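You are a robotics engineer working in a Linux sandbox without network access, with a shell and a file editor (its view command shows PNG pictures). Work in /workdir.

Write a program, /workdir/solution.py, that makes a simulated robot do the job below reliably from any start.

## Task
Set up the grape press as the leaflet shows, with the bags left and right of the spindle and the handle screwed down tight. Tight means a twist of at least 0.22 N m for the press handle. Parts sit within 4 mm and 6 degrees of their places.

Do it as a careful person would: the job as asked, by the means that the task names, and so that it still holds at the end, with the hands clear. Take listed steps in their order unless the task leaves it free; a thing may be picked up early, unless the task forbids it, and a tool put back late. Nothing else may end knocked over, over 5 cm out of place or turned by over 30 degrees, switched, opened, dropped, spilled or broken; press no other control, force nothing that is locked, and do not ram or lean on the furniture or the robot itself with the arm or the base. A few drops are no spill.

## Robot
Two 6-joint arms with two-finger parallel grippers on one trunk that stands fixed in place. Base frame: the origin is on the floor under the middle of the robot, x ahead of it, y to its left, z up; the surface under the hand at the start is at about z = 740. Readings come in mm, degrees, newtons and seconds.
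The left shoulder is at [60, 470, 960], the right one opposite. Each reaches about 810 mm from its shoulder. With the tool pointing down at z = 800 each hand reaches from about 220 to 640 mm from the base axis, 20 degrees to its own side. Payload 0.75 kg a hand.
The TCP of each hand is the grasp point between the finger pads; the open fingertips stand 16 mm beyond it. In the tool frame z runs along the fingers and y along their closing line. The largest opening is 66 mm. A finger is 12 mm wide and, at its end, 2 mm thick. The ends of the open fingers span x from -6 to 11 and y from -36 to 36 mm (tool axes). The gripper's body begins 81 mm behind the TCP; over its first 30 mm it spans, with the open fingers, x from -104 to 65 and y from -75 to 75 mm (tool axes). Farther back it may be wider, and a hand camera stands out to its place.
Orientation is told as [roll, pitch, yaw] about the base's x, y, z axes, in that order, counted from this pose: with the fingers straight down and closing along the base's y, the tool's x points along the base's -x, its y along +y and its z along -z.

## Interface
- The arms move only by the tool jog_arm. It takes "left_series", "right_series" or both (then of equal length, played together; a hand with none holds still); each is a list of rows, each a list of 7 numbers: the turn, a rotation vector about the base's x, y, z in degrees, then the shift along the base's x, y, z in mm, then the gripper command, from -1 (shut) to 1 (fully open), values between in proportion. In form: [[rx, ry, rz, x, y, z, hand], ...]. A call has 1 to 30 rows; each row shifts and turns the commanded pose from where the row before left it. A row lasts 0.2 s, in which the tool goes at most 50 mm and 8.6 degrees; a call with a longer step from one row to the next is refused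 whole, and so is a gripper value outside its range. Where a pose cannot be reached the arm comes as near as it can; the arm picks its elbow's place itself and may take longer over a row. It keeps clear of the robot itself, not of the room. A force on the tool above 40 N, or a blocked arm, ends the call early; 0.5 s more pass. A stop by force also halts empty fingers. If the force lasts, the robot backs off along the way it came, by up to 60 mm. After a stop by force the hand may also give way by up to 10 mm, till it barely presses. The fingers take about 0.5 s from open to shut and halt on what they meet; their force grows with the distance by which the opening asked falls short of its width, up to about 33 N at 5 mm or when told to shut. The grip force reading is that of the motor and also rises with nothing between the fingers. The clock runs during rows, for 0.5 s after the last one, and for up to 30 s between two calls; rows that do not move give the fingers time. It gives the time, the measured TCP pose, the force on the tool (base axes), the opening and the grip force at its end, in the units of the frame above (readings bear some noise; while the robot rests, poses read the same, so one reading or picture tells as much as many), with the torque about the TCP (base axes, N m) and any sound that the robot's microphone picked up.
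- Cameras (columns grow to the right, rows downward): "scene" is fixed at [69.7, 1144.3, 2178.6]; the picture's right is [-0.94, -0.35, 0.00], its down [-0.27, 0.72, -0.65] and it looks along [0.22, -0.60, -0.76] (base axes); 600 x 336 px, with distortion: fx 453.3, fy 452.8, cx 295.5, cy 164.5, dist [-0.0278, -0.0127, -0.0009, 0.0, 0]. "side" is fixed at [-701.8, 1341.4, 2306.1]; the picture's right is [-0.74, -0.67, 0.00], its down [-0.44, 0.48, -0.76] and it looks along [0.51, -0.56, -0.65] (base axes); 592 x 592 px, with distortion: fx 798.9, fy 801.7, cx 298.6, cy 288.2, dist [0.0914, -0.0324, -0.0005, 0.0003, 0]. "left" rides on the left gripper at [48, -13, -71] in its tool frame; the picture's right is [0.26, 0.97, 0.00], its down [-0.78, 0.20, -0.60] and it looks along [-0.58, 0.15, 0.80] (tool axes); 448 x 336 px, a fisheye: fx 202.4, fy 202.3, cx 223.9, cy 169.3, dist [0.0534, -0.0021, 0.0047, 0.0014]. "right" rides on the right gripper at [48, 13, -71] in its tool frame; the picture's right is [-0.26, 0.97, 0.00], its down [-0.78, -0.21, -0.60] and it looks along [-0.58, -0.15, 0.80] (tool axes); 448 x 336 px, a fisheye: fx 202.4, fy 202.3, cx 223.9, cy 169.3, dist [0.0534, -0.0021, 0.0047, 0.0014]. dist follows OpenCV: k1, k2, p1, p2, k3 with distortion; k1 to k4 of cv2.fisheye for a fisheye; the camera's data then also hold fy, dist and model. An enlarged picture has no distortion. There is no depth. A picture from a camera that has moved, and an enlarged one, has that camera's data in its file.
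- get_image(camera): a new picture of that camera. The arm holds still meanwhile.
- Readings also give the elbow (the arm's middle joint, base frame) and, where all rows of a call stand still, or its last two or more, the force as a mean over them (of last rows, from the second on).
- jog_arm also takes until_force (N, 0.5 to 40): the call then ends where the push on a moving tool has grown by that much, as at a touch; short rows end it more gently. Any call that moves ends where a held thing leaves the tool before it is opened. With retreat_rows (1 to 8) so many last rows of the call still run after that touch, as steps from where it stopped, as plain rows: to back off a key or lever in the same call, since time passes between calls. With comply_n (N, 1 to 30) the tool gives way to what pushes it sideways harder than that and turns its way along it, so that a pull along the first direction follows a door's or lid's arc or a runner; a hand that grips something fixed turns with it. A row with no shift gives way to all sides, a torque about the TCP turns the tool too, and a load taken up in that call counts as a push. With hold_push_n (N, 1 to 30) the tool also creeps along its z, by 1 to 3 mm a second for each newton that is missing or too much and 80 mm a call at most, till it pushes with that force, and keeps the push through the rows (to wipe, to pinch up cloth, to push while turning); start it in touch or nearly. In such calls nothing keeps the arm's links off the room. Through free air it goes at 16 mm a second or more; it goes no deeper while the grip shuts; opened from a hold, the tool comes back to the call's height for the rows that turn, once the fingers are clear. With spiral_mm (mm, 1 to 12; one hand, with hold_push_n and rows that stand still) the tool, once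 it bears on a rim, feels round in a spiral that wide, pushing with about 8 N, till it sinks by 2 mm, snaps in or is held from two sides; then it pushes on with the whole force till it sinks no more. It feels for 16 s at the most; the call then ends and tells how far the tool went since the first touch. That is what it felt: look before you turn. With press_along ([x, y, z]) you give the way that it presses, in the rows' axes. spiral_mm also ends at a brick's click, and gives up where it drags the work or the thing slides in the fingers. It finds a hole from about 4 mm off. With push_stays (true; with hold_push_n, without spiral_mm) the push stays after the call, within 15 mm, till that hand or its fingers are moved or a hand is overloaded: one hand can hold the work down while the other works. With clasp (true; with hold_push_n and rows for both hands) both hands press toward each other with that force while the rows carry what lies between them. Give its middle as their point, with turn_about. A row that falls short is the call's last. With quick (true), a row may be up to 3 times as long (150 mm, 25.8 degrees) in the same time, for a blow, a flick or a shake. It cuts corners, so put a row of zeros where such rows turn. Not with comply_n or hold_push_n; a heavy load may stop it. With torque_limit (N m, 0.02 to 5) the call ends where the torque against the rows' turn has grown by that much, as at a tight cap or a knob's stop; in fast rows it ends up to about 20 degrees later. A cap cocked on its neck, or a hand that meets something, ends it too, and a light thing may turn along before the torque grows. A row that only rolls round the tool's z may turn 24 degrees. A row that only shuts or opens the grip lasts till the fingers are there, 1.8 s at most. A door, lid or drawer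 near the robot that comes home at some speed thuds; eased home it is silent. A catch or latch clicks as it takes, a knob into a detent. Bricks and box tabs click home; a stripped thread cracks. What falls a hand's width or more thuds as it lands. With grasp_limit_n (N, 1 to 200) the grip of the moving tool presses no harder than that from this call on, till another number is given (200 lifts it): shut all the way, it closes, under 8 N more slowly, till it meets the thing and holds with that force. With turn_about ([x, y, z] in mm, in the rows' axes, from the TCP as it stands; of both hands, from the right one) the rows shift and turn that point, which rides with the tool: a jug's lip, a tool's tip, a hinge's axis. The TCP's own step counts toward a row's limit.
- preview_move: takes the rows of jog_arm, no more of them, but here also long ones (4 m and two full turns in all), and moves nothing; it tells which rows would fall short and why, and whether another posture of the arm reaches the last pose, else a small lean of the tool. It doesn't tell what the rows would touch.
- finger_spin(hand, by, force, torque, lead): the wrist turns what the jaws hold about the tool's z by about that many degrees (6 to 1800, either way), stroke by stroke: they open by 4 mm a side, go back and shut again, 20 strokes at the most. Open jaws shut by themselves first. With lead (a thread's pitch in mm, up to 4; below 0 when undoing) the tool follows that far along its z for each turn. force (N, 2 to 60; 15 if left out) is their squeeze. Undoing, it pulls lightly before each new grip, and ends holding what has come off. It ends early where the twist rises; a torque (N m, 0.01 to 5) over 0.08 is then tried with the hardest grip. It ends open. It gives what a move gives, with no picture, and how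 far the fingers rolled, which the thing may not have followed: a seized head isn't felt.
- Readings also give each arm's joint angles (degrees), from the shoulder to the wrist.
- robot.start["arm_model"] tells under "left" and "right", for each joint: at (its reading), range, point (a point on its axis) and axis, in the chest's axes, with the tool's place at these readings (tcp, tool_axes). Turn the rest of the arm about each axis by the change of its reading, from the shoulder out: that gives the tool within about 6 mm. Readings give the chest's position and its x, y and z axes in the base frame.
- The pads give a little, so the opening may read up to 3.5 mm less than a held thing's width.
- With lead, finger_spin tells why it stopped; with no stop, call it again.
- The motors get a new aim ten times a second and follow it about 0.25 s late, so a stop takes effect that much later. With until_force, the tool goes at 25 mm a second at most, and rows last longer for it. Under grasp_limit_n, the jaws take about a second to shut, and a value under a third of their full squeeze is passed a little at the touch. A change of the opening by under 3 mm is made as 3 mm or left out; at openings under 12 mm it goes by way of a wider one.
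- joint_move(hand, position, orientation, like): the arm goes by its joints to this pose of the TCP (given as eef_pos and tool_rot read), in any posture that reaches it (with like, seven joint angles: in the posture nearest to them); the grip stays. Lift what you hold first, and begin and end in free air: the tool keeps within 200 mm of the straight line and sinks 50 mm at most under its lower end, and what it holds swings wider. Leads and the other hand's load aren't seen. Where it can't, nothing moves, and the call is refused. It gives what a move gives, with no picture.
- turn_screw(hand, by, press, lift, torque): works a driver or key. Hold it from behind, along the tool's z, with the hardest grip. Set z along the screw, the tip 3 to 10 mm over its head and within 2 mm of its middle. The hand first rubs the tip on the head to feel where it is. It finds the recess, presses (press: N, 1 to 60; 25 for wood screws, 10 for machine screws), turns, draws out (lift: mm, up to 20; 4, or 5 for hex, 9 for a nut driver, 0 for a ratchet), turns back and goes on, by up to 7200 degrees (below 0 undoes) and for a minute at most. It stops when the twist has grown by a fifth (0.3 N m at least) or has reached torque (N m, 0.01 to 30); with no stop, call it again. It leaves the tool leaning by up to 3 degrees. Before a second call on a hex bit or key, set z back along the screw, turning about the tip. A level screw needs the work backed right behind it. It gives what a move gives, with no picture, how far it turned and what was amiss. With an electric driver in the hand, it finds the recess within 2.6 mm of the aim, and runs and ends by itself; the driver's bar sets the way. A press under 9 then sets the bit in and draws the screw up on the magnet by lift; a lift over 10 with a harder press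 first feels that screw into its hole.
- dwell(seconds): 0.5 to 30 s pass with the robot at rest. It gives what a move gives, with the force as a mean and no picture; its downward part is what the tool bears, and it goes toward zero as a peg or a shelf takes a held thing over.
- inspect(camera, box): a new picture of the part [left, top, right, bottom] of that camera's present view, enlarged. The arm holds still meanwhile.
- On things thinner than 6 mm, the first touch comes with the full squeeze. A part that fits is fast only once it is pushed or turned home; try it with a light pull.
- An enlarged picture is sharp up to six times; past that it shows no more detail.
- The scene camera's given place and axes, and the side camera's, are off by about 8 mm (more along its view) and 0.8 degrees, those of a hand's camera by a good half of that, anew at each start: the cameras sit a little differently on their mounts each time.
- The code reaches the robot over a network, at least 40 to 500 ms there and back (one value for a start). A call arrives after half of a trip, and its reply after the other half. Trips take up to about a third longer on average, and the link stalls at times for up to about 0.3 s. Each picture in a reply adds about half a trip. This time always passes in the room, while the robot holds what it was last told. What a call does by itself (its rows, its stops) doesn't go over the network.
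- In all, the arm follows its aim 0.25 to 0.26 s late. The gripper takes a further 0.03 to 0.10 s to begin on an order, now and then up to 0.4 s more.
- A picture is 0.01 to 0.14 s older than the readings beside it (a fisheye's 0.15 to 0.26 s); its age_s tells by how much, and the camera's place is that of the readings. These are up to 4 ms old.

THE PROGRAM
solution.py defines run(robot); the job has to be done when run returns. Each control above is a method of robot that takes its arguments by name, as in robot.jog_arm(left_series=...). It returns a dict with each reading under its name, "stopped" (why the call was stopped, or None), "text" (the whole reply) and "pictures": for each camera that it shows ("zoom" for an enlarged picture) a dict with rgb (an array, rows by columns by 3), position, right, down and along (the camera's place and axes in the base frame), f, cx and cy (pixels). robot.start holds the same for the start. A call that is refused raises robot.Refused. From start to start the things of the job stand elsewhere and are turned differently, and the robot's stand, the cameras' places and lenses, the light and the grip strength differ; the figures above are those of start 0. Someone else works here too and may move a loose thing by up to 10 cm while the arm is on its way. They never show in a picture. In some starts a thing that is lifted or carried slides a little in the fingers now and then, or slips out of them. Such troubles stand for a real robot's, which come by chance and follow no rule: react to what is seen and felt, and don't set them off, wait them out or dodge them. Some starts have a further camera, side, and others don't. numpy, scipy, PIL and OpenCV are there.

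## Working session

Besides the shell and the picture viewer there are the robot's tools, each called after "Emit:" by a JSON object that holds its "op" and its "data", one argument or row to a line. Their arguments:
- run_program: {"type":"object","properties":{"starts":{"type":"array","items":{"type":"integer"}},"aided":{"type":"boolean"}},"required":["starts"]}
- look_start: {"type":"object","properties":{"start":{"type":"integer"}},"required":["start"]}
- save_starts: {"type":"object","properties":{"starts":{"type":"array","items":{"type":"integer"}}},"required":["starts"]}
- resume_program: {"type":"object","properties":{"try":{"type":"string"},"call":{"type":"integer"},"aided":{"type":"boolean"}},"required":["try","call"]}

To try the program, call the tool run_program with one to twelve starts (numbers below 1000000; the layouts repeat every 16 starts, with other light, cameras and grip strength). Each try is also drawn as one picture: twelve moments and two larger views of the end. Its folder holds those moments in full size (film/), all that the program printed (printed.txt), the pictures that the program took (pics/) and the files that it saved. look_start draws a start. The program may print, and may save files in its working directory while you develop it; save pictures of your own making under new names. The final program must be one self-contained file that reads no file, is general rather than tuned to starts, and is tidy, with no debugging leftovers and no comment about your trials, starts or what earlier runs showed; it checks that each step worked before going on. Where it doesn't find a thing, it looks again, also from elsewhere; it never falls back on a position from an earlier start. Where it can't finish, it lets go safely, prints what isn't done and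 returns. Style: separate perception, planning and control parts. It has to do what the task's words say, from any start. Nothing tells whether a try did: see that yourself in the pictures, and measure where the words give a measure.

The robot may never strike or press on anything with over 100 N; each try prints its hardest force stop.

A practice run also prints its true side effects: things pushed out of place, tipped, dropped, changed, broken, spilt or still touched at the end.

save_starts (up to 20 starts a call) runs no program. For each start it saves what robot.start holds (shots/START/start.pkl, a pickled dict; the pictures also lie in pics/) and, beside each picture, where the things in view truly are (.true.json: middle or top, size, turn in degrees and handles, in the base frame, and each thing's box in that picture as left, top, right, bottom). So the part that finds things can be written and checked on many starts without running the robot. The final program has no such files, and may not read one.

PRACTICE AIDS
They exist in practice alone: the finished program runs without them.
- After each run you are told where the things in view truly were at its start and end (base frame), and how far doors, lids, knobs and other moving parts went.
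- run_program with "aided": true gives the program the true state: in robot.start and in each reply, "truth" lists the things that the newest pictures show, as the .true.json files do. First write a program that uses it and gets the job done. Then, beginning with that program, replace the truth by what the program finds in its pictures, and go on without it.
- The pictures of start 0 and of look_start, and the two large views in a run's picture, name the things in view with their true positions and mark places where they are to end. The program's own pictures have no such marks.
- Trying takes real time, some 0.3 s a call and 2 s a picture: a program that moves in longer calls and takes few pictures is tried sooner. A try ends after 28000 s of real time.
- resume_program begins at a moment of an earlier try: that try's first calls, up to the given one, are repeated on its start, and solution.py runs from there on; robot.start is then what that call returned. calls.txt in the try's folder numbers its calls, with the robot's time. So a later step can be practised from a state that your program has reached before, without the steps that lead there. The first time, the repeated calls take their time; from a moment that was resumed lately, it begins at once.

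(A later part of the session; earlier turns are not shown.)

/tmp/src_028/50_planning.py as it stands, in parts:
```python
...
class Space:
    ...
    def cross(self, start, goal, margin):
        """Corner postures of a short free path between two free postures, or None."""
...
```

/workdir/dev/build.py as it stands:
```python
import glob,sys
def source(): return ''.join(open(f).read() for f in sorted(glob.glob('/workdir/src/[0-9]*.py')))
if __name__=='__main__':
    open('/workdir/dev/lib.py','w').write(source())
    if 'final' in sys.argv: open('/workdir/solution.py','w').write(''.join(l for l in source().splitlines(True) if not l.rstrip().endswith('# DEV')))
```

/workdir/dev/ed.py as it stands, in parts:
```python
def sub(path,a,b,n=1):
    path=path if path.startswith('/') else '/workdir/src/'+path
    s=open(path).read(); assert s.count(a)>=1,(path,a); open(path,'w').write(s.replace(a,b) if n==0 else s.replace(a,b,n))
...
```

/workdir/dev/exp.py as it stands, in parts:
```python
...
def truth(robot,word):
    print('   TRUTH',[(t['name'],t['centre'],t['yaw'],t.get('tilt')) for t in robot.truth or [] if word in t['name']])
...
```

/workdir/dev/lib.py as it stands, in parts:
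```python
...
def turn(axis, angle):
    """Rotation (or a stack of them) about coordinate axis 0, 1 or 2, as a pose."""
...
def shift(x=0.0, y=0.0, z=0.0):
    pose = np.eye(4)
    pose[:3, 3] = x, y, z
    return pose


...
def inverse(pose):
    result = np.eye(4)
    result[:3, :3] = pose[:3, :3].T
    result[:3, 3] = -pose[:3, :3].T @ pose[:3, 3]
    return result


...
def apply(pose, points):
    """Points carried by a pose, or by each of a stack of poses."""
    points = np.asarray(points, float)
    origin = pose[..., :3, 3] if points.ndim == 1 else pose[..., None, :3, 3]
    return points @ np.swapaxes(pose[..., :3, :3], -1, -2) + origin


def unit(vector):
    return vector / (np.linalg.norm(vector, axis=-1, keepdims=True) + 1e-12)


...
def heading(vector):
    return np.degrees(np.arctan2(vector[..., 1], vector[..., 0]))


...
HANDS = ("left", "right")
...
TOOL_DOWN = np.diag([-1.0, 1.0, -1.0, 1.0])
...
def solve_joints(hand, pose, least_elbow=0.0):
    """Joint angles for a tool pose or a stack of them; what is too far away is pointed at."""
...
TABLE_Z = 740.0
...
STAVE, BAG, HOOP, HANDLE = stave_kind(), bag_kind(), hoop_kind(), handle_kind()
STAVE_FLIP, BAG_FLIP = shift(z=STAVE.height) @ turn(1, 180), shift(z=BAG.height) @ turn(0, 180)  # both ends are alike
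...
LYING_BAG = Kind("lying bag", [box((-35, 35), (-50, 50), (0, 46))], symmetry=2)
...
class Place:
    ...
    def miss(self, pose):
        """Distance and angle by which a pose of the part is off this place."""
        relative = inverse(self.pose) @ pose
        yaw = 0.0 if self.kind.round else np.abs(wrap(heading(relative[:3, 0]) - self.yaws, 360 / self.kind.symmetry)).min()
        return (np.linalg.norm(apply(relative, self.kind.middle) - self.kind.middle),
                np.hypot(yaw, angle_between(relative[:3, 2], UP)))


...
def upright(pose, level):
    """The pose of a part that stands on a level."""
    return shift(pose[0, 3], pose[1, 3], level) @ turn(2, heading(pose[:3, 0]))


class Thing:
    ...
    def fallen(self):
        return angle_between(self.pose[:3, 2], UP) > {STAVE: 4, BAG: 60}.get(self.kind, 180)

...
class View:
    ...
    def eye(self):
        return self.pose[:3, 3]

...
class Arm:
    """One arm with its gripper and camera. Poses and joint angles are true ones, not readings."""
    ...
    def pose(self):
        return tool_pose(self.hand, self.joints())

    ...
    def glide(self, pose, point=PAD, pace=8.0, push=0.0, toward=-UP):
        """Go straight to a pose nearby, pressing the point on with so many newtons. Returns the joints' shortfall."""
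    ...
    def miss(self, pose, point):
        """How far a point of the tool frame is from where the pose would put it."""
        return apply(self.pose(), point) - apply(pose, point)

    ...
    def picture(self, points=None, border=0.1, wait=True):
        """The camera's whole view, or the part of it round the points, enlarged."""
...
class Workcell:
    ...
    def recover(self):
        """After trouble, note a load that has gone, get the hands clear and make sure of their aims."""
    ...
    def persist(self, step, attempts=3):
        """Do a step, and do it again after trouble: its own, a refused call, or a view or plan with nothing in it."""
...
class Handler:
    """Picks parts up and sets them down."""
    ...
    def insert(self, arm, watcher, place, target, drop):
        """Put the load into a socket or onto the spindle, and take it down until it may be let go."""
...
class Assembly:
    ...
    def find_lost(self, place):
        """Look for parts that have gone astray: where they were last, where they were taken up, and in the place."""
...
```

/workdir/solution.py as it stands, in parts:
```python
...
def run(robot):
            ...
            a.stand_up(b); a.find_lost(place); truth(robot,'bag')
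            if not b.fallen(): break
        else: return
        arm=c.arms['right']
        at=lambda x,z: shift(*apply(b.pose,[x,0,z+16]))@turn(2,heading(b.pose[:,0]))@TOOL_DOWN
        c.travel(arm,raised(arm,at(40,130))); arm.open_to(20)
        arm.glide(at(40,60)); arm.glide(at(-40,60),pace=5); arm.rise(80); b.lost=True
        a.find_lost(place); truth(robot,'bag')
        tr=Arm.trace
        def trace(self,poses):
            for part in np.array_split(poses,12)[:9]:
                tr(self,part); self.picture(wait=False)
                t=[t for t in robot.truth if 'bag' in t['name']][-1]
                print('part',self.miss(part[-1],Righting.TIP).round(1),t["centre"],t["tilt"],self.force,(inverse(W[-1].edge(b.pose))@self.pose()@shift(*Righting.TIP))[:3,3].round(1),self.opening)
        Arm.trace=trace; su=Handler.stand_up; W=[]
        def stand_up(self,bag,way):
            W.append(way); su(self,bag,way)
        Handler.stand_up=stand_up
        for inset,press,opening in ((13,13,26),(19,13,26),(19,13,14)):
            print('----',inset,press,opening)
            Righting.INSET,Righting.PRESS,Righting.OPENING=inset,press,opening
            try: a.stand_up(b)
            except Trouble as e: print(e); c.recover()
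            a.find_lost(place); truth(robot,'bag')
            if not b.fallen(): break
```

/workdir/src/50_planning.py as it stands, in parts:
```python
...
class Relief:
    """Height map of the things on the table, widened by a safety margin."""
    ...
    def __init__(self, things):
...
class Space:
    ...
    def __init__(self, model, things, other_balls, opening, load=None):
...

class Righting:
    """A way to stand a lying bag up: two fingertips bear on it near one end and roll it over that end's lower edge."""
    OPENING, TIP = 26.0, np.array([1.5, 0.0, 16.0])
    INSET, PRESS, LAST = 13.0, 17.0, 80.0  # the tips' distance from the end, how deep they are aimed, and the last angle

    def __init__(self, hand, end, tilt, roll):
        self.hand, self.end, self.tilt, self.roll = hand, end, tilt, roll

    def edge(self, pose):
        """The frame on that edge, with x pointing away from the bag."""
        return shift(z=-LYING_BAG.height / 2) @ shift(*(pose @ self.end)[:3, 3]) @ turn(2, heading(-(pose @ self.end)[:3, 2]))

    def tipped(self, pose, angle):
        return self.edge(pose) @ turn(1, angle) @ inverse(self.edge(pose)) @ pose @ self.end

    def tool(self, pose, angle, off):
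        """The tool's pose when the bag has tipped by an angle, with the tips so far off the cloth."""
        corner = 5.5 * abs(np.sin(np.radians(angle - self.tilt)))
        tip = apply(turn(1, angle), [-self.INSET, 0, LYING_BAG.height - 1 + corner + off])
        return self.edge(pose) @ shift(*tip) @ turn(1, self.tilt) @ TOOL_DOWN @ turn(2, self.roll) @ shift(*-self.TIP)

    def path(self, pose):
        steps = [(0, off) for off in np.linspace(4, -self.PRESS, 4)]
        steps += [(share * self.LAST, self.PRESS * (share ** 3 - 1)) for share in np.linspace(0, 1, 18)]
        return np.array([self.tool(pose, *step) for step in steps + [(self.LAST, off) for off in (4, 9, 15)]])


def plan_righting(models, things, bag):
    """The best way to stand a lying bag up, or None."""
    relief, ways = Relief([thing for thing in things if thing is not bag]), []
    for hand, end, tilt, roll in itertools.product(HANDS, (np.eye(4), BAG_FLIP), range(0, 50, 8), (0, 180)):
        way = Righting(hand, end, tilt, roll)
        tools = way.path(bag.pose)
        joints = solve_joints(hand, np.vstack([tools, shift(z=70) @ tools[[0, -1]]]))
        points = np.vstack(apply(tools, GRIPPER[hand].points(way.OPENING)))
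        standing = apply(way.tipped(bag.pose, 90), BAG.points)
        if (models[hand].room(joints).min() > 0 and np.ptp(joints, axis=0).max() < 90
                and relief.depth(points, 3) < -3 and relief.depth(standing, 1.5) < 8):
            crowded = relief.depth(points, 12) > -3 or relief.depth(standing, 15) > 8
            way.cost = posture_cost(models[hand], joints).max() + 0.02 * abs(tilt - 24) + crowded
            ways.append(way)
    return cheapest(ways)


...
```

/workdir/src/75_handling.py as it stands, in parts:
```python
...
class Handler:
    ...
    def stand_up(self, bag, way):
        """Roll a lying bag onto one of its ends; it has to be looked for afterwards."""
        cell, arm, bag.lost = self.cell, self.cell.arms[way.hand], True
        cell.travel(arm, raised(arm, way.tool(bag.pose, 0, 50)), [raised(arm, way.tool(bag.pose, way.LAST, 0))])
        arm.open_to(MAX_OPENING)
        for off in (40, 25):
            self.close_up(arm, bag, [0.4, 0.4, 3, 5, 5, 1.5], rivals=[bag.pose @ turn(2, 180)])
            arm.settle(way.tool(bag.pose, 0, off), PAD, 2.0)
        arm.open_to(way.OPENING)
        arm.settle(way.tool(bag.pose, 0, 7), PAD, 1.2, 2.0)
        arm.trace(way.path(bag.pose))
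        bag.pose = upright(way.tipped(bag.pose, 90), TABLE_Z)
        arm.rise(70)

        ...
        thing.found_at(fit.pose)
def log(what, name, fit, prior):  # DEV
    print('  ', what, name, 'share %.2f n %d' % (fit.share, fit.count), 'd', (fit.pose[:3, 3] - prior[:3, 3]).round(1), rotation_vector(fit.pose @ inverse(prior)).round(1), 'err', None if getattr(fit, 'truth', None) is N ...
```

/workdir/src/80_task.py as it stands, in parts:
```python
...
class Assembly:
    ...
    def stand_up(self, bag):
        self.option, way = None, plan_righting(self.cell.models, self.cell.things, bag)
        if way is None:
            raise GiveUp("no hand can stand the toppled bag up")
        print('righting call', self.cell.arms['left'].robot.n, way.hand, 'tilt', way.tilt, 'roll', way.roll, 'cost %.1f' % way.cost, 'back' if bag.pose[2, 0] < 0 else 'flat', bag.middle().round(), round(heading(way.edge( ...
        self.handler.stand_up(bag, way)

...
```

```bash
cd /workdir; grep -v rivals runs/052_start175/log.txt | cut -c1-150 | tail -n +5 | head -70
```

```text
   again bag share 0.89 n 231 d [  1.1 -25.6  21.4] [-125.5    2.2  126. ] err None doubt [1.6 1.5 0.4 0.5 0.5 1. ]
righting call 274 right tilt 16 roll 180 cost 0.3 back [ 576. -314.  763.] 177
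   close bag share 0.76 n 200 d [-0.4 -1.  -3.4] [-1.3  2.6 -0.7] err [-5.2  1.4 -1.7 90. ] doubt [0.8 0.4 0.6 0.3 0.2 0.4]
   close bag share 0.82 n 200 d [ 2.3 -1.3 -1.6] [-0.4 -1.  -0.4] err [-2.9  0.4 -4.  90. ] doubt [0.7 0.4 0.6 0.2 0.2 0.3]
   again bag share 0.87 n 229 d [10.5  2.3 -0.2] [-0.   0.   1.2] err [ -5.2   2.4  -0.2 180. ] doubt [0.4 0.3 0.3 0.2 0.5 0.9]
   TRUTH [('grape bag', [560.0, -69.0, 815.0], 91.0, 0), ('grape bag', [536.0, -312.0, 775.0], -3.0, 180)]
   again bag share 0.64 n 199 d [-88.8   3.9  22.7] [-128.7    7.8 -124.5] err None doubt [2.  0.7 0.5 0.3 1.  1.2]
   TRUTH [('grape bag', [560.0, -69.0, 815.0], 91.0, 0), ('grape bag', [479.0, -309.0, 763.0], -3.0, 90)]
---- 13 13 26
righting call 303 right tilt 8 roll 180 cost 0.4 flat [ 477. -308.  764.] 177
   close bag share 0.79 n 244 d [-1.9  0.2 -2.5] [-0.4 -1.7 -0.6] err [-4.1  1.3 -0.  90. ] doubt [1.4 0.4 0.3 0.2 0.7 0.4]
   close bag share 0.79 n 237 d [ 0.2  0.1 -0. ] [-0.3 -0.4 -0.1] err [-3.9  1.4  0.2 90. ] doubt [1.4 0.4 0.3 0.2 0.7 0.4]
part [0.3 1.3 6.9] [479.0, -309.0, 763.0] 90 [-4.7, -1.4, 18.8] [-13.2  -1.4  45.4] 27.2
part [ 2.   1.9 12.5] [481.0, -308.0, 763.0] 90 [-11.7, -3.7, 30.9] [-14.9  -2.1  45.2] 27.5
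part [ 7.1  1.5 12. ] [481.0, -308.0, 763.0] 90 [3.8, 0.6, 12.2] [-14.6  -1.9  45.9] 26.9
part [7.9 1.2 9.9] [478.0, -308.0, 765.0] 84 [6.8, 2.4, 6.9] [-9.4 -1.7 45.5] 26.5
part [5.9 1.1 7.9] [473.0, -308.0, 769.0] 72 [6.6, 2.5, 5.7] [-0.9 -1.5 44.4] 26.5
part [6.3 0.5 7.4] [470.0, -308.0, 771.0] 66 [8.8, 3.1, 6.1] [ 5.5 -0.9 43.9] 26.5
part [4.1 0.1 6.5] [463.0, -308.0, 776.0] 54 [6.3, 1.9, 5.5] [15.  -0.4 41.9] 26.9
part [0.3 0.4 0.1] [481.0, -309.0, 763.0] 90 [2.2, 0.7, 4.6] [26.5 -0.4 33.4] 26.5
part [-0.1  0.  -0.9] [481.0, -309.0, 763.0] 90 [8.3, 3.6, -5.3] [34.9 -0.  28.9] 26.5
   again bag share 0.78 n 171 d [23.4 -2.2 21.7] [ 7.1 89.2 -0.7] err None doubt [1.9 0.8 0.7 0.4 1.1 1.3]
   TRUTH [('grape bag', [560.0, -69.0, 815.0], 91.0, 0), ('grape bag', [481.0, -309.0, 763.0], -3.0, 90)]
---- 19 13 26
righting call 338 right tilt 8 roll 180 cost 0.4 flat [ 476. -309.  763.] 175
   close bag share 0.79 n 242 d [1.2 1.4 0. ] [-0.2  0.7  1.1] err [-4.2  1.8  0.  90. ] doubt [1.4 0.4 0.3 0.2 0.7 0.4]
   close bag share 0.78 n 237 d [-0.2 -0.1 -0.2] [-0.2 -0.1  0. ] err [-4.4  1.7 -0.1 90. ] doubt [1.4 0.4 0.3 0.2 0.7 0.4]
part [0.6 0.5 7.7] [481.0, -309.0, 763.0] 90 [-5.4, -2.0, 24.1] [-19.6  -0.5  46.2] 26.9
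part [ 1.2  0.7 13.2] [481.0, -308.0, 763.0] 90 [-12.1, -3.3, 36.1] [-20.2  -0.8  45.9] 27.2
part [ 6.4  0.3 11.8] [481.0, -308.0, 763.0] 90 [1.4, -0.1, 14.8] [-19.9  -0.7  46.6] 26.9
part [ 9.  -0.1  9.1] [480.0, -308.0, 764.0] 86 [7.5, 1.3, 4.7] [-16.3  -0.5  46.7] 26.2
part [ 6.4 -0.1  7.1] [474.0, -308.0, 768.0] 74 [7.7, 3.1, 4.0] [-6.8 -0.3 46.5] 26.2
part [-0.2  0.5  0. ] [481.0, -308.0, 763.0] 90 [7.7, 3.3, -3.5] [ 7.2 -0.5 40.2] 25.8
part [-1.1  0.6 -2. ] [481.0, -308.0, 763.0] 90 [9.0, 5.2, -4.6] [16.1 -0.5 37.9] 25.8
part [ 0.3 -0.2 -2.5] [481.0, -308.0, 763.0] 90 [7.9, 4.3, -5.1] [23.1  0.2 35.8] 25.8
part [-0.5 -0.4 -1.2] [481.0, -308.0, 763.0] 90 [8.6, 4.3, -5.3] [32.8  0.5 34. ] 25.8
   again bag share 0.73 n 171 d [22.2 -1.4 21.3] [ 8.9 89.1 -2.1] err None doubt [1.9 0.9 0.8 0.5 1.1 1.2]
   TRUTH [('grape bag', [560.0, -69.0, 815.0], 91.0, 0), ('grape bag', [481.0, -308.0, 763.0], -3.0, 90)]
---- 19 13 14
righting call 373 right tilt 8 roll 180 cost 0.4 flat [ 476. -309.  763.] 173
   close bag share 0.77 n 236 d [ 1.2 -0.3 -0.1] [0.1 0.8 3. ] err [-3.9  0.5 -0.1 90. ] doubt [1.4 0.4 0.3 0.2 0.8 0.4]
   close bag share 0.78 n 235 d [-0.1  0.2 -0.1] [-0.2 -0.2  0.1] err [-4.   0.8 -0.1 90. ] doubt [1.4 0.4 0.3 0.2 0.7 0.4]
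part [ 0.8 -0.8  8.4] [481.0, -308.0, 763.0] 90 [-9.2, -2.2, 27.8] [-19.8   0.7  46.9] 13.9
part [ 1.2 -0.6 14. ] [482.0, -308.0, 763.0] 90 [-16.4, -7.2, 35.5] [-20.3   0.5  46.8] 13.9
part [ 4.   0.5 17.6] [482.0, -308.0, 763.0] 90 [8.1, 3.5, -5.2] [-17.5  -0.8  52.4] 13.9
part [ 5.1  1.2 17.1] [482.0, -308.0, 763.0] 90 [8.9, 4.3, -4.9] [-12.2  -1.5  54.6] 13.9
part [ 4.7 -0.  17.8] [482.0, -308.0, 763.0] 90 [9.0, 4.0, -4.6] [-5.1 -0.3 57.2] 13.9
part [ 4.9  0.2 18.1] [482.0, -308.0, 763.0] 90 [9.2, 3.9, -4.7] [ 2.1 -0.5 58.3] 13.9
part [ 5.3 -0.2 18.3] [482.0, -308.0, 763.0] 90 [8.7, 4.7, -4.9] [ 9.7 -0.2 58.2] 13.9
part [ 4.7  0.4 18.2] [482.0, -308.0, 763.0] 90 [10.0, 3.9, -3.2] [18.8 -0.7 56.5] 13.9
part [ 2.9 -0.4 13.9] [482.0, -308.0, 763.0] 90 [5.3, 3.3, 0.6] [29.4  0.2 49.2] 13.9
   again bag share 0.80 n 172 d [22.2 -1.9 21.2] [ 6.9 88.8 -0.5] err None doubt [1.9 0.8 0.8 0.4 1.2 1.3]
   TRUTH [('grape bag', [560.0, -69.0, 815.0], 91.0, 0), ('grape bag', [482.0, -308.0, 763.0], -180.0, 90)]
wall 293 cpu 10 MB 152 {'dwell': (16, 23), 'jog_arm': (76, 196), 'joint_move': (2, 3), 'preview_move': (12, 9), 'get_image': (33, 45), 'inspect': (8, 
```

```bash
cd /workdir; cat > /tmp/e2.py <<'E'
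import sys; sys.path.insert(0,'/workdir/dev')
from ed import *
sub('50_planning.py','''    INSET, PRESS, LAST = 13.0, 17.0, 80.0  # the tips' distance from the end, how deep they are aimed, and the last angle
''','''    INSET, LAST = 13.0, 80.0  # the tips' distance from the end, and the last angle
    PRESS = [0, 14, 55, LAST], [7, 15, 19, 2]  # at these angles, the tips are aimed so deep into the bag
''')
sub('50_planning.py','''        steps = [(0, off) for off in np.linspace(4, -self.PRESS, 4)]
        steps += [(share * self.LAST, self.PRESS * (share ** 3 - 1)) for share in np.linspace(0, 1, 18)]
''','''        steps = [(0, off) for off in (4, 0, -4)]
        steps += [(angle, -np.interp(angle, *self.PRESS)) for angle in np.linspace(0, self.LAST, 18)]
''')
s=open('solution.py').read()
i=s.index("        tr=Arm.trace")
s=s[:i]+'''        tr=Arm.trace
        def trace(self,poses):
            for part in np.array_split(poses,12)[:10]:
                tr(self,part); self.picture(wait=False)
                t=[t for t in robot.truth if 'bag' in t['name']][-1]
                print('part',self.miss(part[-1],Righting.TIP).round(1),t["centre"],t["tilt"],self.force,(inverse(W[-1].edge(b.pose))@self.pose()@shift(*Righting.TIP))[:3,3].round(1),self.opening)
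        su=Handler.stand_up; W=[]
        def stand_up(self,bag,way):
            W.append(way); su(self,bag,way)
        Handler.stand_up=stand_up
        for inset,tracer in ((13,tr),(13,trace),(9,trace)):
            print('----',inset)
            Righting.INSET,Arm.trace=inset,tracer
            try: a.stand_up(b)
            except Trouble as e: print(e); c.recover()
            a.find_lost(place); truth(robot,'bag')
            if not b.fallen(): break
        else: return
        Arm.trace=tr
        a.done.append(c.persist(a.try_to_install,attempts=4))
        c.persist(a.withdraw)
'''
open('solution.py','w').write(s)
E
python3 /tmp/e2.py; python3 dev/build.py
```

```text
(no output)
```

Emit:
{"op": "resume_program", "data": {
  "try": "045_start175",
  "call": 260,
  "aided": true
}}

```text
start 175: the program ran to its end; ended at 573 s after 135 calls; force stops 0; side effects: none; picture: runs/053_start175/film.png
truly, at the start (base frame, mm): oak stave middle [488.0, 219.0, 803.0], turned -86.0 degrees; oak stave middle [491.0, 175.0, 803.0], turned -86.0 degrees; oak stave middle [494.0, 131.0, 803.0], turned -86.0 degrees; oak stave middle [497.0, 87.0, 803.0], turned -86.0 degrees; oak stave middle [568.0, 224.0, 803.0], turned -86.0 degrees; oak stave middle [571.0, 180.0, 803.0], turned -86.0 degrees; oak stave middle [574.0, 136.0, 803.0], turned -86.0 degrees; oak stave middle [577.0, 92.0, 803.0], turned -86.0 degrees; iron hoop middle [726.0, -470.0, 751.0], turned 20.0 degrees; grape bag middle [442.0, -331.0, 775.0], turned -130.0 degrees; grape bag middle [658.0, -293.0, 775.0], turned -139.0 degrees; pressing board middle [468.0, -482.0, 755.0], turned -132.0 degrees; spacer block middle [444.0, 318.0, 752.0], turned 116.0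 degrees; spacer block middle [675.0, 371.0, 752.0], turned -12.0 degrees; thrust washer middle [744.0, 246.0, 744.0], turned 151.0 degrees; press handle middle [332.0, -139.0, 753.0], turned -123.0 degrees
truly, at the end (base frame, mm): oak stave middle [488.0, 219.0, 803.0], turned -86.0 degrees; oak stave middle [491.0, 175.0, 803.0], turned -86.0 degrees; oak stave middle [494.0, 131.0, 803.0], turned -86.0 degrees; oak stave middle [497.0, 87.0, 803.0], turned -86.0 degrees; oak stave middle [568.0, 224.0, 803.0], turned -86.0 degrees; oak stave middle [571.0, 180.0, 803.0], turned -86.0 degrees; oak stave middle [574.0, 136.0, 803.0], turned -86.0 degrees; oak stave middle [577.0, 92.0, 803.0], turned -86.0 degrees; iron hoop middle [726.0, -470.0, 751.0], turned 20.0 degrees; grape bag middle [560.0, -69.0, 815.0], turned 91.0 degrees; grape bag middle [478.0, -309.0, 763.0], turned -5.0 degrees; pressing board middle [468.0, -482.0, 755.0], turned -132.0 degrees; spacer block middle [444.0, 318.0, 752.0], turned 116.0 degrees; spacer block middle [675.0, 371.0, 752.0], turned -12.0 degrees; thrust washer middle [744.0, 246.0, 744.0], turned 151.0 degrees; press handle middle [332.0, -139.0, 753.0], turned -123.0 degrees
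wall 258 cpu 10 MB 169 {'dwell': (16, 21), 'jog_arm': (71, 172), 'joint_move': (2, 2), 'preview_move': (12, 9), 'get_image': (26, 37), 'inspect': (8, 10)}
```

```bash
cd /workdir; grep -v "rivals\|close bag" runs/053_start175/log.txt | cut -c1-150 | tail -n +5 | head -70
```

```text
   again bag share 0.82 n 215 d [  1.  -25.2  21.5] [-126.     2.1  125.8] err None doubt [1.7 1.5 0.4 0.5 0.5 1. ]
righting call 274 right tilt 16 roll 180 cost 0.3 back [ 576. -314.  763.] 178
   again bag share 0.85 n 212 d [ 9.1  0.  -0. ] [-0.   0.1  1.4] err [ -5.6   2.4  -0.  180. ] doubt [0.4 0.4 0.3 0.2 0.5 0.9]
   TRUTH [('grape bag', [560.0, -69.0, 815.0], 91.0, 0), ('grape bag', [533.0, -313.0, 775.0], -3.0, 180)]
   again bag share 0.70 n 217 d [-88.7   5.2  22.4] [-129.     8.5 -125. ] err None doubt [2.  0.7 0.5 0.3 1.  1.1]
   TRUTH [('grape bag', [560.0, -69.0, 815.0], 91.0, 0), ('grape bag', [476.0, -309.0, 763.0], -3.0, 90)]
---- 13
righting call 303 right tilt 8 roll 180 cost 0.4 flat [ 474. -308.  764.] 176
   again bag share 0.68 n 163 d [21.5 -0.5 22.1] [ 9.6 89.7 -2.2] err None doubt [1.9 1.  0.8 0.5 1.1 1.2]
   TRUTH [('grape bag', [560.0, -69.0, 815.0], 91.0, 0), ('grape bag', [476.0, -309.0, 763.0], -4.0, 90)]
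---- 13
righting call 321 right tilt 8 roll 180 cost 0.4 flat [ 470. -309.  764.] 172
part [-0.7 -0.8  0.2] [476.0, -309.0, 763.0] 90 [0.9, 0.0, 3.7] [-12.4   0.9  46. ] 25.8
part [0.2 0.3 6.5] [476.0, -309.0, 763.0] 90 [-5.2, -1.1, 19.5] [-13.2  -0.4  45.3] 26.5
part [ 6.   0.1 10.6] [477.0, -309.0, 763.0] 90 [-2.3, -0.2, 26.1] [-13.5  -0.5  45.1] 26.9
part [10.6 -0.8 12.4] [477.0, -309.0, 763.0] 90 [8.5, 2.8, 10.1] [-13.1   0.   45.6] 26.2
part [12.4 -0.9 12.1] [475.0, -309.0, 765.0] 85 [4.9, 0.1, 21.5] [-9.5  0.  45.2] 26.2
part [12.7 -0.6 12.6] [472.0, -309.0, 767.0] 79 [4.3, -0.3, 23.0] [-4.4 -0.3 44.6] 26.5
part [12.7 -0.8 13.4] [469.0, -308.0, 769.0] 72 [3.8, 0.3, 26.6] [ 0.6 -0.1 43.5] 26.5
part [17.8 -1.1 15.7] [468.0, -308.0, 769.0] 72 [9.8, 0.4, 23.6] [ 0.9 -0.2 43.8] 26.2
part [ 3.6 -0.3 10.4] [450.0, -307.0, 779.0] 41 [1.1, -0.3, 8.9] [25.8  0.  37.8] 26.5
part [ 0.2 -0.7  0.5] [476.0, -309.0, 763.0] 90 [2.0, 1.4, 3.4] [39.8  0.7 24.4] 25.8
   again bag share 0.72 n 175 d [21.9 -0.5 21.6] [ 9.1 89.4 -1.7] err None doubt [1.9 0.9 0.7 0.5 1.1 1.2]
   TRUTH [('grape bag', [560.0, -69.0, 815.0], 91.0, 0), ('grape bag', [476.0, -309.0, 763.0], -4.0, 90)]
---- 9
righting call 358 right tilt 8 roll 180 cost 0.4 flat [ 471. -309.  763.] 173
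part [ 0.7 -0.8 -0.3] [476.0, -309.0, 763.0] 90 [1.4, 0.4, 6.3] [-9.8  0.8 45.4] 25.8
part [ 1.2 -0.7  6.1] [476.0, -309.0, 763.0] 90 [-4.2, -0.8, 20.8] [-10.3   0.6  44.8] 25.2
part [ 6.8 -1.  10.9] [477.0, -309.0, 763.0] 90 [-0.9, -2.2, 24.9] [-10.4   0.5  44.7] 25.2
part [11.6 -1.1 12.8] [477.0, -309.0, 763.0] 90 [3.6, -0.4, 22.2] [-10.3   0.2  44.6] 25.5
part [14.  -0.7 13.4] [475.0, -309.0, 764.0] 86 [6.0, 0.5, 21.0] [-7.5 -0.3 44.5] 26.2
part [13.5 -0.4 14.2] [472.0, -308.0, 767.0] 79 [4.0, -0.6, 26.7] [-2.1 -0.5 43.8] 26.5
part [13.  -0.4 15.4] [469.0, -308.0, 769.0] 72 [2.5, -0.4, 31.0] [ 3.  -0.6 42.6] 26.9
part [17.9 -0.6 17.9] [469.0, -308.0, 769.0] 72 [4.0, -1.2, 33.5] [ 3.1 -0.7 42.6] 26.9
part [ 7.5 -0.1 14.3] [451.0, -307.0, 779.0] 42 [-4.8, -1.9, 17.2] [23.6 -0.4 38. ] 26.9
part [ 0.8 -0.5 -0.7] [478.0, -309.0, 763.0] 90 [2.6, 0.8, 3.1] [40.3  0.4 19.4] 25.8
   again bag share 0.77 n 172 d [23.7 -1.8 21.2] [ 8.7 88.7 -1.7] err None doubt [1.9 0.8 0.7 0.4 1.1 1.3]
   TRUTH [('grape bag', [560.0, -69.0, 815.0], 91.0, 0), ('grape bag', [478.0, -309.0, 763.0], -5.0, 90)]
wall 258 cpu 10 MB 169 {'dwell': (16, 21), 'jog_arm': (71, 172), 'joint_move': (2, 2), 'preview_move': (12, 9), 'get_image': (26, 37), 'inspect': (8, 
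```

```bash
cd /workdir; cat > /tmp/e3.py <<'E'
import sys; sys.path.insert(0,'/workdir/dev')
from ed import *
sub('50_planning.py','''    INSET, LAST = 13.0, 80.0  # the tips' distance from the end, and the last angle
    PRESS = [0, 14, 55, LAST], [7, 15, 19, 2]  # at these angles, the tips are aimed so deep into the bag
''','''    INSET, LAST = 13.0, 88.0  # the tips' distance from the end, and the last angle
    PRESS = [0, 14, 76, LAST], [7, 13, 13, 3]  # at these angles, the tips are aimed so deep toward the edge
''')
sub('50_planning.py','''        corner = 5.5 * abs(np.sin(np.radians(angle - self.tilt)))
        tip = apply(turn(1, angle), [-self.INSET, 0, LYING_BAG.height - 1 + corner + off])
''','''        touch = apply(turn(1, angle), [-self.INSET, 0, LYING_BAG.height - 1])
        tip = touch + off * unit(touch)
''')
E
python3 /tmp/e3.py; python3 dev/build.py; sed -i 's/((13,tr),(13,trace),(9,trace))/((13,tr),(13,trace))/; s/np.array_split(poses,12)\[:10\]/np.array_split(poses,12)/' solution.py
```

```text
(no output)
```

Emit:
{"op": "resume_program", "data": {
  "try": "045_start175",
  "call": 260,
  "aided": true
}}

```text
start 175: the program ran to its end; ended at 539 s after 101 calls; force stops 0; side effects: none; picture: runs/054_start175/film.png
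truly, at the start (base frame, mm): oak stave middle [488.0, 219.0, 803.0], turned -86.0 degrees; oak stave middle [491.0, 175.0, 803.0], turned -86.0 degrees; oak stave middle [494.0, 131.0, 803.0], turned -86.0 degrees; oak stave middle [497.0, 87.0, 803.0], turned -86.0 degrees; oak stave middle [568.0, 224.0, 803.0], turned -86.0 degrees; oak stave middle [571.0, 180.0, 803.0], turned -86.0 degrees; oak stave middle [574.0, 136.0, 803.0], turned -86.0 degrees; oak stave middle [577.0, 92.0, 803.0], turned -86.0 degrees; iron hoop middle [726.0, -470.0, 751.0], turned 20.0 degrees; grape bag middle [442.0, -331.0, 775.0], turned -130.0 degrees; grape bag middle [658.0, -293.0, 775.0], turned -139.0 degrees; pressing board middle [468.0, -482.0, 755.0], turned -132.0 degrees; spacer block middle [444.0, 318.0, 752.0], turned 116.0 degrees; spacer block middle [675.0, 371.0, 752.0], turned -12.0 degrees; thrust washer middle [744.0, 246.0, 744.0], turned 151.0 degrees; press handle middle [332.0, -139.0, 753.0], turned -123.0 degrees
truly, at the end (base frame, mm): oak stave middle [488.0, 219.0, 803.0], turned -86.0 degrees; oak stave middle [491.0, 175.0, 803.0], turned -86.0 degrees; oak stave middle [494.0, 131.0, 803.0], turned -86.0 degrees; oak stave middle [497.0, 87.0, 803.0], turned -86.0 degrees; oak stave middle [568.0, 224.0, 803.0], turned -86.0 degrees; oak stave middle [571.0, 180.0, 803.0], turned -86.0 degrees; oak stave middle [574.0, 136.0, 803.0], turned -86.0 degrees; oak stave middle [577.0, 92.0, 803.0], turned -86.0 degrees; iron hoop middle [726.0, -470.0, 751.0], turned 20.0 degrees; grape bag middle [560.0, -69.0, 815.0], turned 91.0 degrees; grape bag middle [472.0, -313.0, 763.0], turned -2.0 degrees; pressing board middle [468.0, -482.0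, 755.0], turned -132.0 degrees; spacer block middle [444.0, 318.0, 752.0], turned 116.0 degrees; spacer block middle [675.0, 371.0, 752.0], turned -12.0 degrees; thrust washer middle [744.0, 246.0, 744.0], turned 151.0 degrees; press handle middle [332.0, -139.0, 753.0], turned -123.0 degrees
wall 194 cpu 8 MB 170 {'dwell': (13, 17), 'jog_arm': (53, 125), 'joint_move': (2, 2), 'preview_move': (10, 6), 'get_image': (17, 27), 'inspect': (6, 10)}
```

```bash
cd /workdir; grep -v "rivals\|close bag" runs/054_start175/log.txt | cut -c1-150 | tail -n +5 | head -70
```

```text
   again bag share 0.90 n 236 d [  1.3 -25.4  21.6] [-125.8    2.3  125.9] err None doubt [1.6 1.5 0.4 0.5 0.5 1. ]
righting call 274 right tilt 16 roll 180 cost 0.3 back [ 576. -314.  763.] 178
   again bag share 0.86 n 213 d [ 6.4  3.9 -0.1] [-0.   0.1 -2.4] err [ -4.9   1.8  -0.1 180. ] doubt [0.4 0.4 0.3 0.2 0.5 0.9]
   TRUTH [('grape bag', [560.0, -69.0, 815.0], 91.0, 0), ('grape bag', [532.0, -313.0, 775.0], 0.0, 180)]
   again bag share 0.61 n 193 d [-88.5   0.   21.5] [-127.6    0.8 -126.3] err None doubt [1.9 0.9 0.5 0.3 1.1 1.2]
   TRUTH [('grape bag', [560.0, -69.0, 815.0], 91.0, 0), ('grape bag', [475.0, -313.0, 763.0], 0.0, 90)]
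---- 13
righting call 303 right tilt 0 roll 0 cost 0.5 flat [ 473. -311.  763.] 0
   again bag share 0.70 n 232 d [-92.9   0.3  21. ] [-127.1    0.2 -126.9] err None doubt [1.9 0.9 0.5 0.3 1.  1.1]
   TRUTH [('grape bag', [560.0, -69.0, 815.0], 91.0, 0), ('grape bag', [474.0, -313.0, 763.0], 0.0, 90)]
---- 13
righting call 320 right tilt 8 roll 0 cost 0.5 flat [ 472. -311.  763.] 0
part [0.4 0.3 3.4] [474.0, -313.0, 763.0] 90 [-10.7, -3.3, 5.6] [-12.6   0.3  48.4] 25.8
part [4.2 0.3 9.4] [477.0, -313.0, 765.0] 97 [-4.0, -1.8, 12.1] [-6.9  0.3 47.6] 26.2
part [ 5.4  0.2 11.8] [482.0, -313.0, 769.0] 108 [-9.6, -3.3, 16.2] [ 1.9  0.2 47. ] 26.2
part [ 6.9  0.4 13.5] [487.0, -313.0, 773.0] 117 [-9.1, -3.5, 16.9] [ 9.6  0.4 47.2] 26.2
part [ 8.7  0.3 13.9] [493.0, -313.0, 776.0] 127 [-5.8, -2.5, 15.3] [17.5  0.3 46.6] 26.5
part [10.3 -0.  13.2] [499.0, -313.0, 778.0] 135 [-3.9, -2.2, 12.6] [24.8  0.  43.8] 26.5
part [ 9.  0. 12.] [499.0, -313.0, 778.0] 137 [-4.5, -1.0, 11.0] [28.7  0.1 39.5] 26.9
part [-0.8 -0.8  0.5] [472.0, -313.0, 763.0] 90 [-12.0, -4.0, 2.4] [23.5 -0.8 24. ] 25.8
part [-1.4 -0.   0.5] [472.0, -313.0, 763.0] 90 [-12.3, -3.9, 3.1] [26.8 -0.  19.3] 25.8
part [-1.7  0.4  0.6] [472.0, -313.0, 763.0] 90 [-13.0, -3.7, 1.7] [34.6  0.4 16.3] 25.8
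part [-0.8  0.4  0.7] [472.0, -313.0, 763.0] 90 [-14.3, -3.7, 2.3] [47.5  0.4 16.5] 25.8
part [-1.6  0.7  0. ] [472.0, -313.0, 763.0] 90 [-14.9, -4.9, 2.6] [57.2  0.7 19.2] 25.8
   again bag share 0.67 n 207 d [-93.9   0.6  21.9] [128.7  -0.6 125.4] err None doubt [2.  0.8 0.5 0.3 1.  1.1]
   TRUTH [('grape bag', [560.0, -69.0, 815.0], 91.0, 0), ('grape bag', [472.0, -313.0, 763.0], -2.0, 90)]
wall 194 cpu 8 MB 170 {'dwell': (13, 17), 'jog_arm': (53, 125), 'joint_move': (2, 2), 'preview_move': (10, 6), 'get_image': (17, 27), 'inspect': (6, 1
```

```bash
cd /workdir; cat > /tmp/e4.py <<'E'
import sys; sys.path.insert(0,'/workdir/dev')
from ed import *
sub('50_planning.py','''    OPENING, TIP = 26.0, np.array([1.5, 0.0, 16.0])
    INSET, LAST = 13.0, 88.0  # the tips' distance from the end, and the last angle
''','''    OPENING, TIP, LAST = 26.0, np.array([1.5, 0.0, 16.0]), 88.0
''')
sub('50_planning.py','''    def __init__(self, hand, end, tilt, roll):
        self.hand, self.end, self.tilt, self.roll = hand, end, tilt, roll
''','''    def __init__(self, hand, end, inset, tilt, roll):
        self.hand, self.end, self.inset, self.tilt, self.roll = hand, end, inset, tilt, roll
''')
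sub('50_planning.py','[-self.INSET, 0,','[-self.inset, 0,')
sub('50_planning.py','''def plan_righting(models, things, bag):
    """The best way to stand a lying bag up, or None."""
    relief, ways = Relief([thing for thing in things if thing is not bag]), []
    for hand, end, tilt, roll in itertools.product(HANDS, (np.eye(4), BAG_FLIP), range(0, 50, 8), (0, 180)):
        way = Righting(hand, end, tilt, roll)
''','''def plan_righting(models, things, bag, attempt):
    """A good way to stand a lying bag up, another one for each attempt; or None."""
    relief, rng, ways = Relief([thing for thing in things if thing is not bag]), np.random.default_rng(attempt), []
    for hand, end, tilt, roll in itertools.product(HANDS, (np.eye(4), BAG_FLIP), range(0, 50, 8), (0, 180)):
        way = Righting(hand, end, (10, 7, 13)[attempt % 3], tilt, roll)
''')
sub('50_planning.py',"0.02 * abs(tilt - 24) + crowded","0.02 * abs(tilt - 24) + crowded + rng.uniform(0, 0.5)")
sub('80_task.py',"self.cell.things, bag)\n        if way is None","self.cell.things, bag, self.carries)\n        if way is None")
sub('80_task.py',"'tilt', way.tilt, 'roll'","'inset', way.inset, 'tilt', way.tilt, 'roll'")
s=open('solution.py').read()
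i=s.index("        tr=Arm.trace")
s=s[:i]+'''        for a.carries in range(1,7):
            try: a.stand_up(b)
            except Trouble as e: print(e); c.recover()
            a.find_lost(place); truth(robot,'bag')
            if not b.fallen(): break
        else: return
        a.done.append(c.persist(a.try_to_install,attempts=4))
        c.persist(a.withdraw)
'''
open('solution.py','w').write(s)
E
python3 /tmp/e4.py; python3 dev/build.py
```

```text
(no output)
```

Emit:
{"op": "resume_program", "data": {
  "try": "045_start175",
  "call": 260,
  "aided": true
}}

```text
start 175: the program ran to its end; ended at 685 s after 177 calls; force stops 4, the hardest at 60 N; side effects: none; picture: runs/055_start175/film.png
truly, at the start (base frame, mm): oak stave middle [488.0, 219.0, 803.0], turned -86.0 degrees; oak stave middle [491.0, 175.0, 803.0], turned -86.0 degrees; oak stave middle [494.0, 131.0, 803.0], turned -86.0 degrees; oak stave middle [497.0, 87.0, 803.0], turned -86.0 degrees; oak stave middle [568.0, 224.0, 803.0], turned -86.0 degrees; oak stave middle [571.0, 180.0, 803.0], turned -86.0 degrees; oak stave middle [574.0, 136.0, 803.0], turned -86.0 degrees; oak stave middle [577.0, 92.0, 803.0], turned -86.0 degrees; iron hoop middle [726.0, -470.0, 751.0], turned 20.0 degrees; grape bag middle [442.0, -331.0, 775.0], turned -130.0 degrees; grape bag middle [658.0, -293.0, 775.0], turned -139.0 degrees; pressing board middle [468.0, -482.0, 755.0], turned -132.0 degrees; spacer block middle [444.0, 318.0, 752.0], turned 116.0 degrees; spacer block middle [675.0, 371.0, 752.0], turned -12.0 degrees; thrust washer middle [744.0, 246.0, 744.0], turned 151.0 degrees; press handle middle [332.0, -139.0, 753.0], turned -123.0 degrees
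truly, at the end (base frame, mm): oak stave middle [488.0, 219.0, 803.0], turned -86.0 degrees; oak stave middle [491.0, 175.0, 803.0], turned -86.0 degrees; oak stave middle [494.0, 131.0, 803.0], turned -86.0 degrees; oak stave middle [497.0, 87.0, 803.0], turned -86.0 degrees; oak stave middle [568.0, 224.0, 803.0], turned -86.0 degrees; oak stave middle [571.0, 180.0, 803.0], turned -86.0 degrees; oak stave middle [574.0, 136.0, 803.0], turned -86.0 degrees; oak stave middle [577.0, 92.0, 803.0], turned -86.0 degrees; iron hoop middle [726.0, -470.0, 751.0], turned 20.0 degrees; grape bag middle [560.0, -69.0, 815.0], turned 91.0 degrees; grape bag middle [480.0, -311.0, 763.0], turned 180.0 degrees; pressing board middle [468.0, -482.0, 755.0], turned -132.0 degrees; spacer block middle [444.0, 318.0, 752.0], turned 116.0 degrees; spacer block middle [675.0, 371.0, 752.0], turned -12.0 degrees; thrust washer middle [744.0, 246.0, 744.0], turned 151.0 degrees; press handle middle [332.0, -139.0, 753.0], turned -123.0 degrees
wall 310 cpu 15 MB 171 {'dwell': (33, 43), 'jog_arm': (97, 215), 'joint_move': (6, 5), 'preview_move': (18, 10), 'get_image': (9, 11), 'inspect': (14, 15)}
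```

```bash
cd /workdir; grep -v "rivals\|close bag" runs/055_start175/log.txt | cut -c1-150 | tail -n +5 | head -70
```

```text
   again bag share 0.84 n 218 d [  1.2 -25.4  21.5] [-125.9    2.1  125.9] err None doubt [1.6 1.4 0.4 0.5 0.5 1. ]
righting call 274 right inset 10 tilt 8 roll 180 cost 0.3 back [ 576. -314.  763.] 178
   again bag share 0.89 n 234 d [12.4  5.9 -0.1] [-0.  -0.1  0.1] err [ -4.4   2.3  -0.1 180. ] doubt [0.4 0.3 0.3 0.2 0.4 0.9]
   TRUTH [('grape bag', [560.0, -69.0, 815.0], 91.0, 0), ('grape bag', [537.0, -311.0, 775.0], 1.0, 180)]
   again bag share 0.79 n 262 d [-90.4  -1.3  23.3] [128.3   1.9 125.4] err None doubt [1.9 0.9 0.4 0.3 1.1 1.1]
   TRUTH [('grape bag', [560.0, -69.0, 815.0], 91.0, 0), ('grape bag', [482.0, -312.0, 763.0], -179.0, 90)]
righting call 305 right inset 7 tilt 8 roll 0 cost 0.6 flat [ 477. -310.  764.] -180
   STOPPED 318 stopped in row 19 (right hand): the force on the tool passed its limit at 60 N (the readings are from after the stop); the commanded po
the right arm stopped in row 19 (right hand): the force on the tool passed its limit at 60 N (the readings are from after the stop); the commanded pos
   regain left 0 astray 2.1
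   regain right 30 astray 4.9
   sync right [ 0.2 -0.   0.   0.   1.   0.3]
   again bag share 0.75 n 247 d [ 0.7  1.8 -1.6] [ 0.8  0.1 -0.1] err [-3.7  0.8 -5.1 90. ] doubt [0.3 0.4 2.7 1.2 1.4 0.2]
   TRUTH [('grape bag', [560.0, -69.0, 815.0], 91.0, 0), ('grape bag', [482.0, -311.0, 763.0], -179.0, 90)]
righting call 328 right inset 13 tilt 8 roll 180 cost 0.5 flat [ 478. -310.  764.] -179
   again bag share 0.72 n 169 d [21.6  1.1 22. ] [ 3.6 89.8 -3.3] err None doubt [1.9 0.9 0.8 0.5 1.1 1.2]
   TRUTH [('grape bag', [560.0, -69.0, 815.0], 91.0, 0), ('grape bag', [482.0, -312.0, 763.0], 0.0, 90)]
righting call 348 right inset 10 tilt 0 roll 0 cost 0.5 flat [ 477. -312.  763.] 176
   STOPPED 362 stopped in row 20 (right hand): the force on the tool passed its limit at 45 N (the readings are from after the stop); the commanded po
the right arm stopped in row 20 (right hand): the force on the tool passed its limit at 45 N (the readings are from after the stop); the commanded pos
   regain left 0 astray 2.2
   regain right 30 astray 5.4
   sync right [ 0.4 -0.3  0.2  1.   1.4  0.6]
   again bag share 0.79 n 260 d [ 0.2  0.7 -2.8] [0.5 0.1 0. ] err [-3.1 -0.4 -5.9 90. ] doubt [0.3 0.4 2.7 1.3 1.4 0.2]
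   TRUTH [('grape bag', [560.0, -69.0, 815.0], 91.0, 0), ('grape bag', [482.0, -311.0, 763.0], -180.0, 90)]
righting call 372 right inset 7 tilt 8 roll 180 cost 0.6 flat [ 479. -311.  765.] 180
   STOPPED 385 stopped in row 19 (right hand): the force on the tool passed its limit at 52 N (the readings are from after the stop); the commanded po
the right arm stopped in row 19 (right hand): the force on the tool passed its limit at 52 N (the readings are from after the stop); the commanded pos
   regain left 0 astray 2.2
   regain right 30 astray 4.7
   sync right [ 0.3 -0.1  0.   0.4  0.7  0.3]
   again bag share 0.76 n 253 d [-0.4  0.2 -3.8] [-0.1  0.1  0. ] err [-4.2  1.3 -3.9 90. ] doubt [0.3 0.4 2.6 1.2 1.4 0.2]
   TRUTH [('grape bag', [560.0, -69.0, 815.0], 91.0, 0), ('grape bag', [482.0, -311.0, 763.0], -180.0, 90)]
righting call 395 right inset 13 tilt 8 roll 0 cost 0.6 flat [ 478. -310.  763.] 0
   again bag share 0.64 n 213 d [-92.4   0.2  21. ] [-127.1   -0.2 -127.2] err None doubt [1.9 0.9 0.5 0.4 1.  1.1]
   TRUTH [('grape bag', [560.0, -69.0, 815.0], 91.0, 0), ('grape bag', [481.0, -311.0, 763.0], 4.0, 90)]
righting call 412 right inset 10 tilt 0 roll 180 cost 0.7 flat [ 479. -310.  763.] -180
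   STOPPED 427 stopped in row 23 (right hand): the force on the tool passed its limit at 44 N (the readings are from after the stop); the commanded po
the right arm stopped in row 23 (right hand): the force on the tool passed its limit at 44 N (the readings are from after the stop); the commanded pos
   regain left 0 astray 2.2
   regain right 30 astray 8.3
   sync right [-0.2  0.2 -0.1 -2.9 -1.5 -1. ]
   again bag share 0.66 n 219 d [-0.5 -0.3 -5.6] [-0.1  0.   0.1] err [-2.5  0.9 -7.7 90. ] doubt [0.3 0.4 2.6 1.4 1.4 0.2]
   TRUTH [('grape bag', [560.0, -69.0, 815.0], 91.0, 0), ('grape bag', [480.0, -311.0, 763.0], 180.0, 90)]
wall 310 cpu 15 MB 171 {'dwell': (33, 43), 'jog_arm': (97, 215), 'joint_move': (6, 5), 'preview_move': (18, 10), 'get_image': (9, 11), 'inspect': (14,
```

```bash
cd /workdir; cat > /tmp/e5.py <<'E'
import sys; sys.path.insert(0,'/workdir/dev')
from ed import *
s=open('src/50_planning.py').read()
i=s.index("class Righting:"); j=s.index("        joints = solve_joints(hand, np.vstack([tools, shift(z=70)")
s=s[:i]+'''class Righting:
    """A way to stand a lying bag up: two fingertips bear on it near one end and roll it over that end's lower edge."""
    OPENING, TIP = 26.0, np.array([1.5, 0.0, 16.0])
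    PRESS, LAST = 9.0, 85.0  # how deep the tips are aimed toward that edge, and the angle at which they leave

    def __init__(self, hand, end, inset, tilt, roll):
        self.hand, self.end, self.inset, self.tilt, self.roll = hand, end, inset, tilt, roll

    def edge(self, pose):
        """The frame on that edge, with x pointing away from the bag."""
        return shift(z=-LYING_BAG.height / 2) @ shift(*(pose @ self.end)[:3, 3]) @ turn(2, heading(-(pose @ self.end)[:3, 2]))

    def standing(self, pose):
        return upright(self.edge(pose) @ turn(1, 90) @ inverse(self.edge(pose)) @ pose @ self.end, TABLE_Z)

    def tool(self, pose, angle, off, lead=0.0):
        """The tool's pose when the bag has tipped by an angle, with the tips so far off the cloth and ahead."""
        touch = apply(turn(1, angle), [-self.inset, 0, LYING_BAG.height - 1])
        tip = touch + off * unit(touch) + lead * np.cross([0, 1, 0], unit(touch))
        return self.edge(pose) @ shift(*tip) @ turn(1, self.tilt) @ TOOL_DOWN @ turn(2, self.roll) @ shift(*-self.TIP)

    def angle(self, pose, tool):
        """How far the bag has tipped under a tool that has not slid on it."""
        x, _, z = apply(inverse(self.edge(pose)) @ tool, self.TIP)
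        return np.degrees(np.arctan2(x, z) + np.arctan2(self.inset, LYING_BAG.height - 1))


def plan_righting(models, things, bag, attempt):
    """A good way to stand a lying bag up, another one for each attempt; or None."""
    relief, rng, ways = Relief([thing for thing in things if thing is not bag]), np.random.default_rng(attempt), []
    for hand, end, tilt, roll in itertools.product(HANDS, (np.eye(4), BAG_FLIP), range(0, 50, 8), (0, 180)):
        way = Righting(hand, end, (10, 7, 13)[attempt % 3], tilt, roll)
        tools = np.array([way.tool(bag.pose, angle, off) for off in (0, 15) for angle in np.linspace(0, way.LAST, 9)])
'''+s[j:]
open('src/50_planning.py','w').write(s)
sub('50_planning.py',"apply(way.tipped(bag.pose, 90), BAG.points)","apply(way.standing(bag.pose), BAG.points)")
sub('75_handling.py','''        arm.trace(way.path(bag.pose))
        bag.pose = upright(way.tipped(bag.pose, 90), TABLE_Z)
''','''        arm.trace([way.tool(bag.pose, 0, off) for off in (3, -1, -5)])
        angle, lead = 0.0, 12.0
        for _ in range(20):
            arm.trace([way.tool(bag.pose, angle, -way.PRESS, lead)])
            before, angle = angle, way.angle(bag.pose, arm.pose())
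            print('   roll', round(angle), lead, arm.force, apply(inverse(way.edge(bag.pose)) @ arm.pose(), way.TIP).round(1), DEBUG(arm))  # DEV
            lead = np.clip(lead + (3 if angle < before + 4 else -1), 10, 22)
            if angle > 72:
                break
        arm.glide(way.tool(bag.pose, way.LAST, 15))
        bag.pose = way.standing(bag.pose)
''')
sub('80_task.py','def log(what','DEBUG = lambda arm: ""  # DEV\ndef log(what')
s=open('solution.py').read()
s=s.replace("        for a.carries in range(1,7):","""        def debug(arm):
            arm.picture(wait=False); t=[t for t in robot.truth if 'bag' in t['name']][-1]; return t['centre'],t['tilt']
        lib.DEBUG=debug
        for a.carries in range(0,3):""")
open('solution.py','w').write(s)
E
python3 /tmp/e5.py; python3 dev/build.py
```

```text
Traceback (most recent call last):
  File "/tmp/e5.py", line 55, in <module>
    sub('80_task.py','def log(what','DEBUG = lambda arm: ""  # DEV\ndef log(what')
    ~~~^^^^^^^^^^^^^^^^^^^^^^^^^^^^^^^^^^^^^^^^^^^^^^^^^^^^^^^^^^^^^^^^^^^^^^^^^^^
  File "/workdir/dev/ed.py", line 3, in sub
    s=open(path).read(); assert s.count(a)>=1,(path,a); open(path,'w').write(s.replace(a,b) if n==0 else s.replace(a,b,n))
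                                ^^^^^^^^^^^^^
AssertionError: ('/workdir/src/80_task.py', 'def log(what')
```

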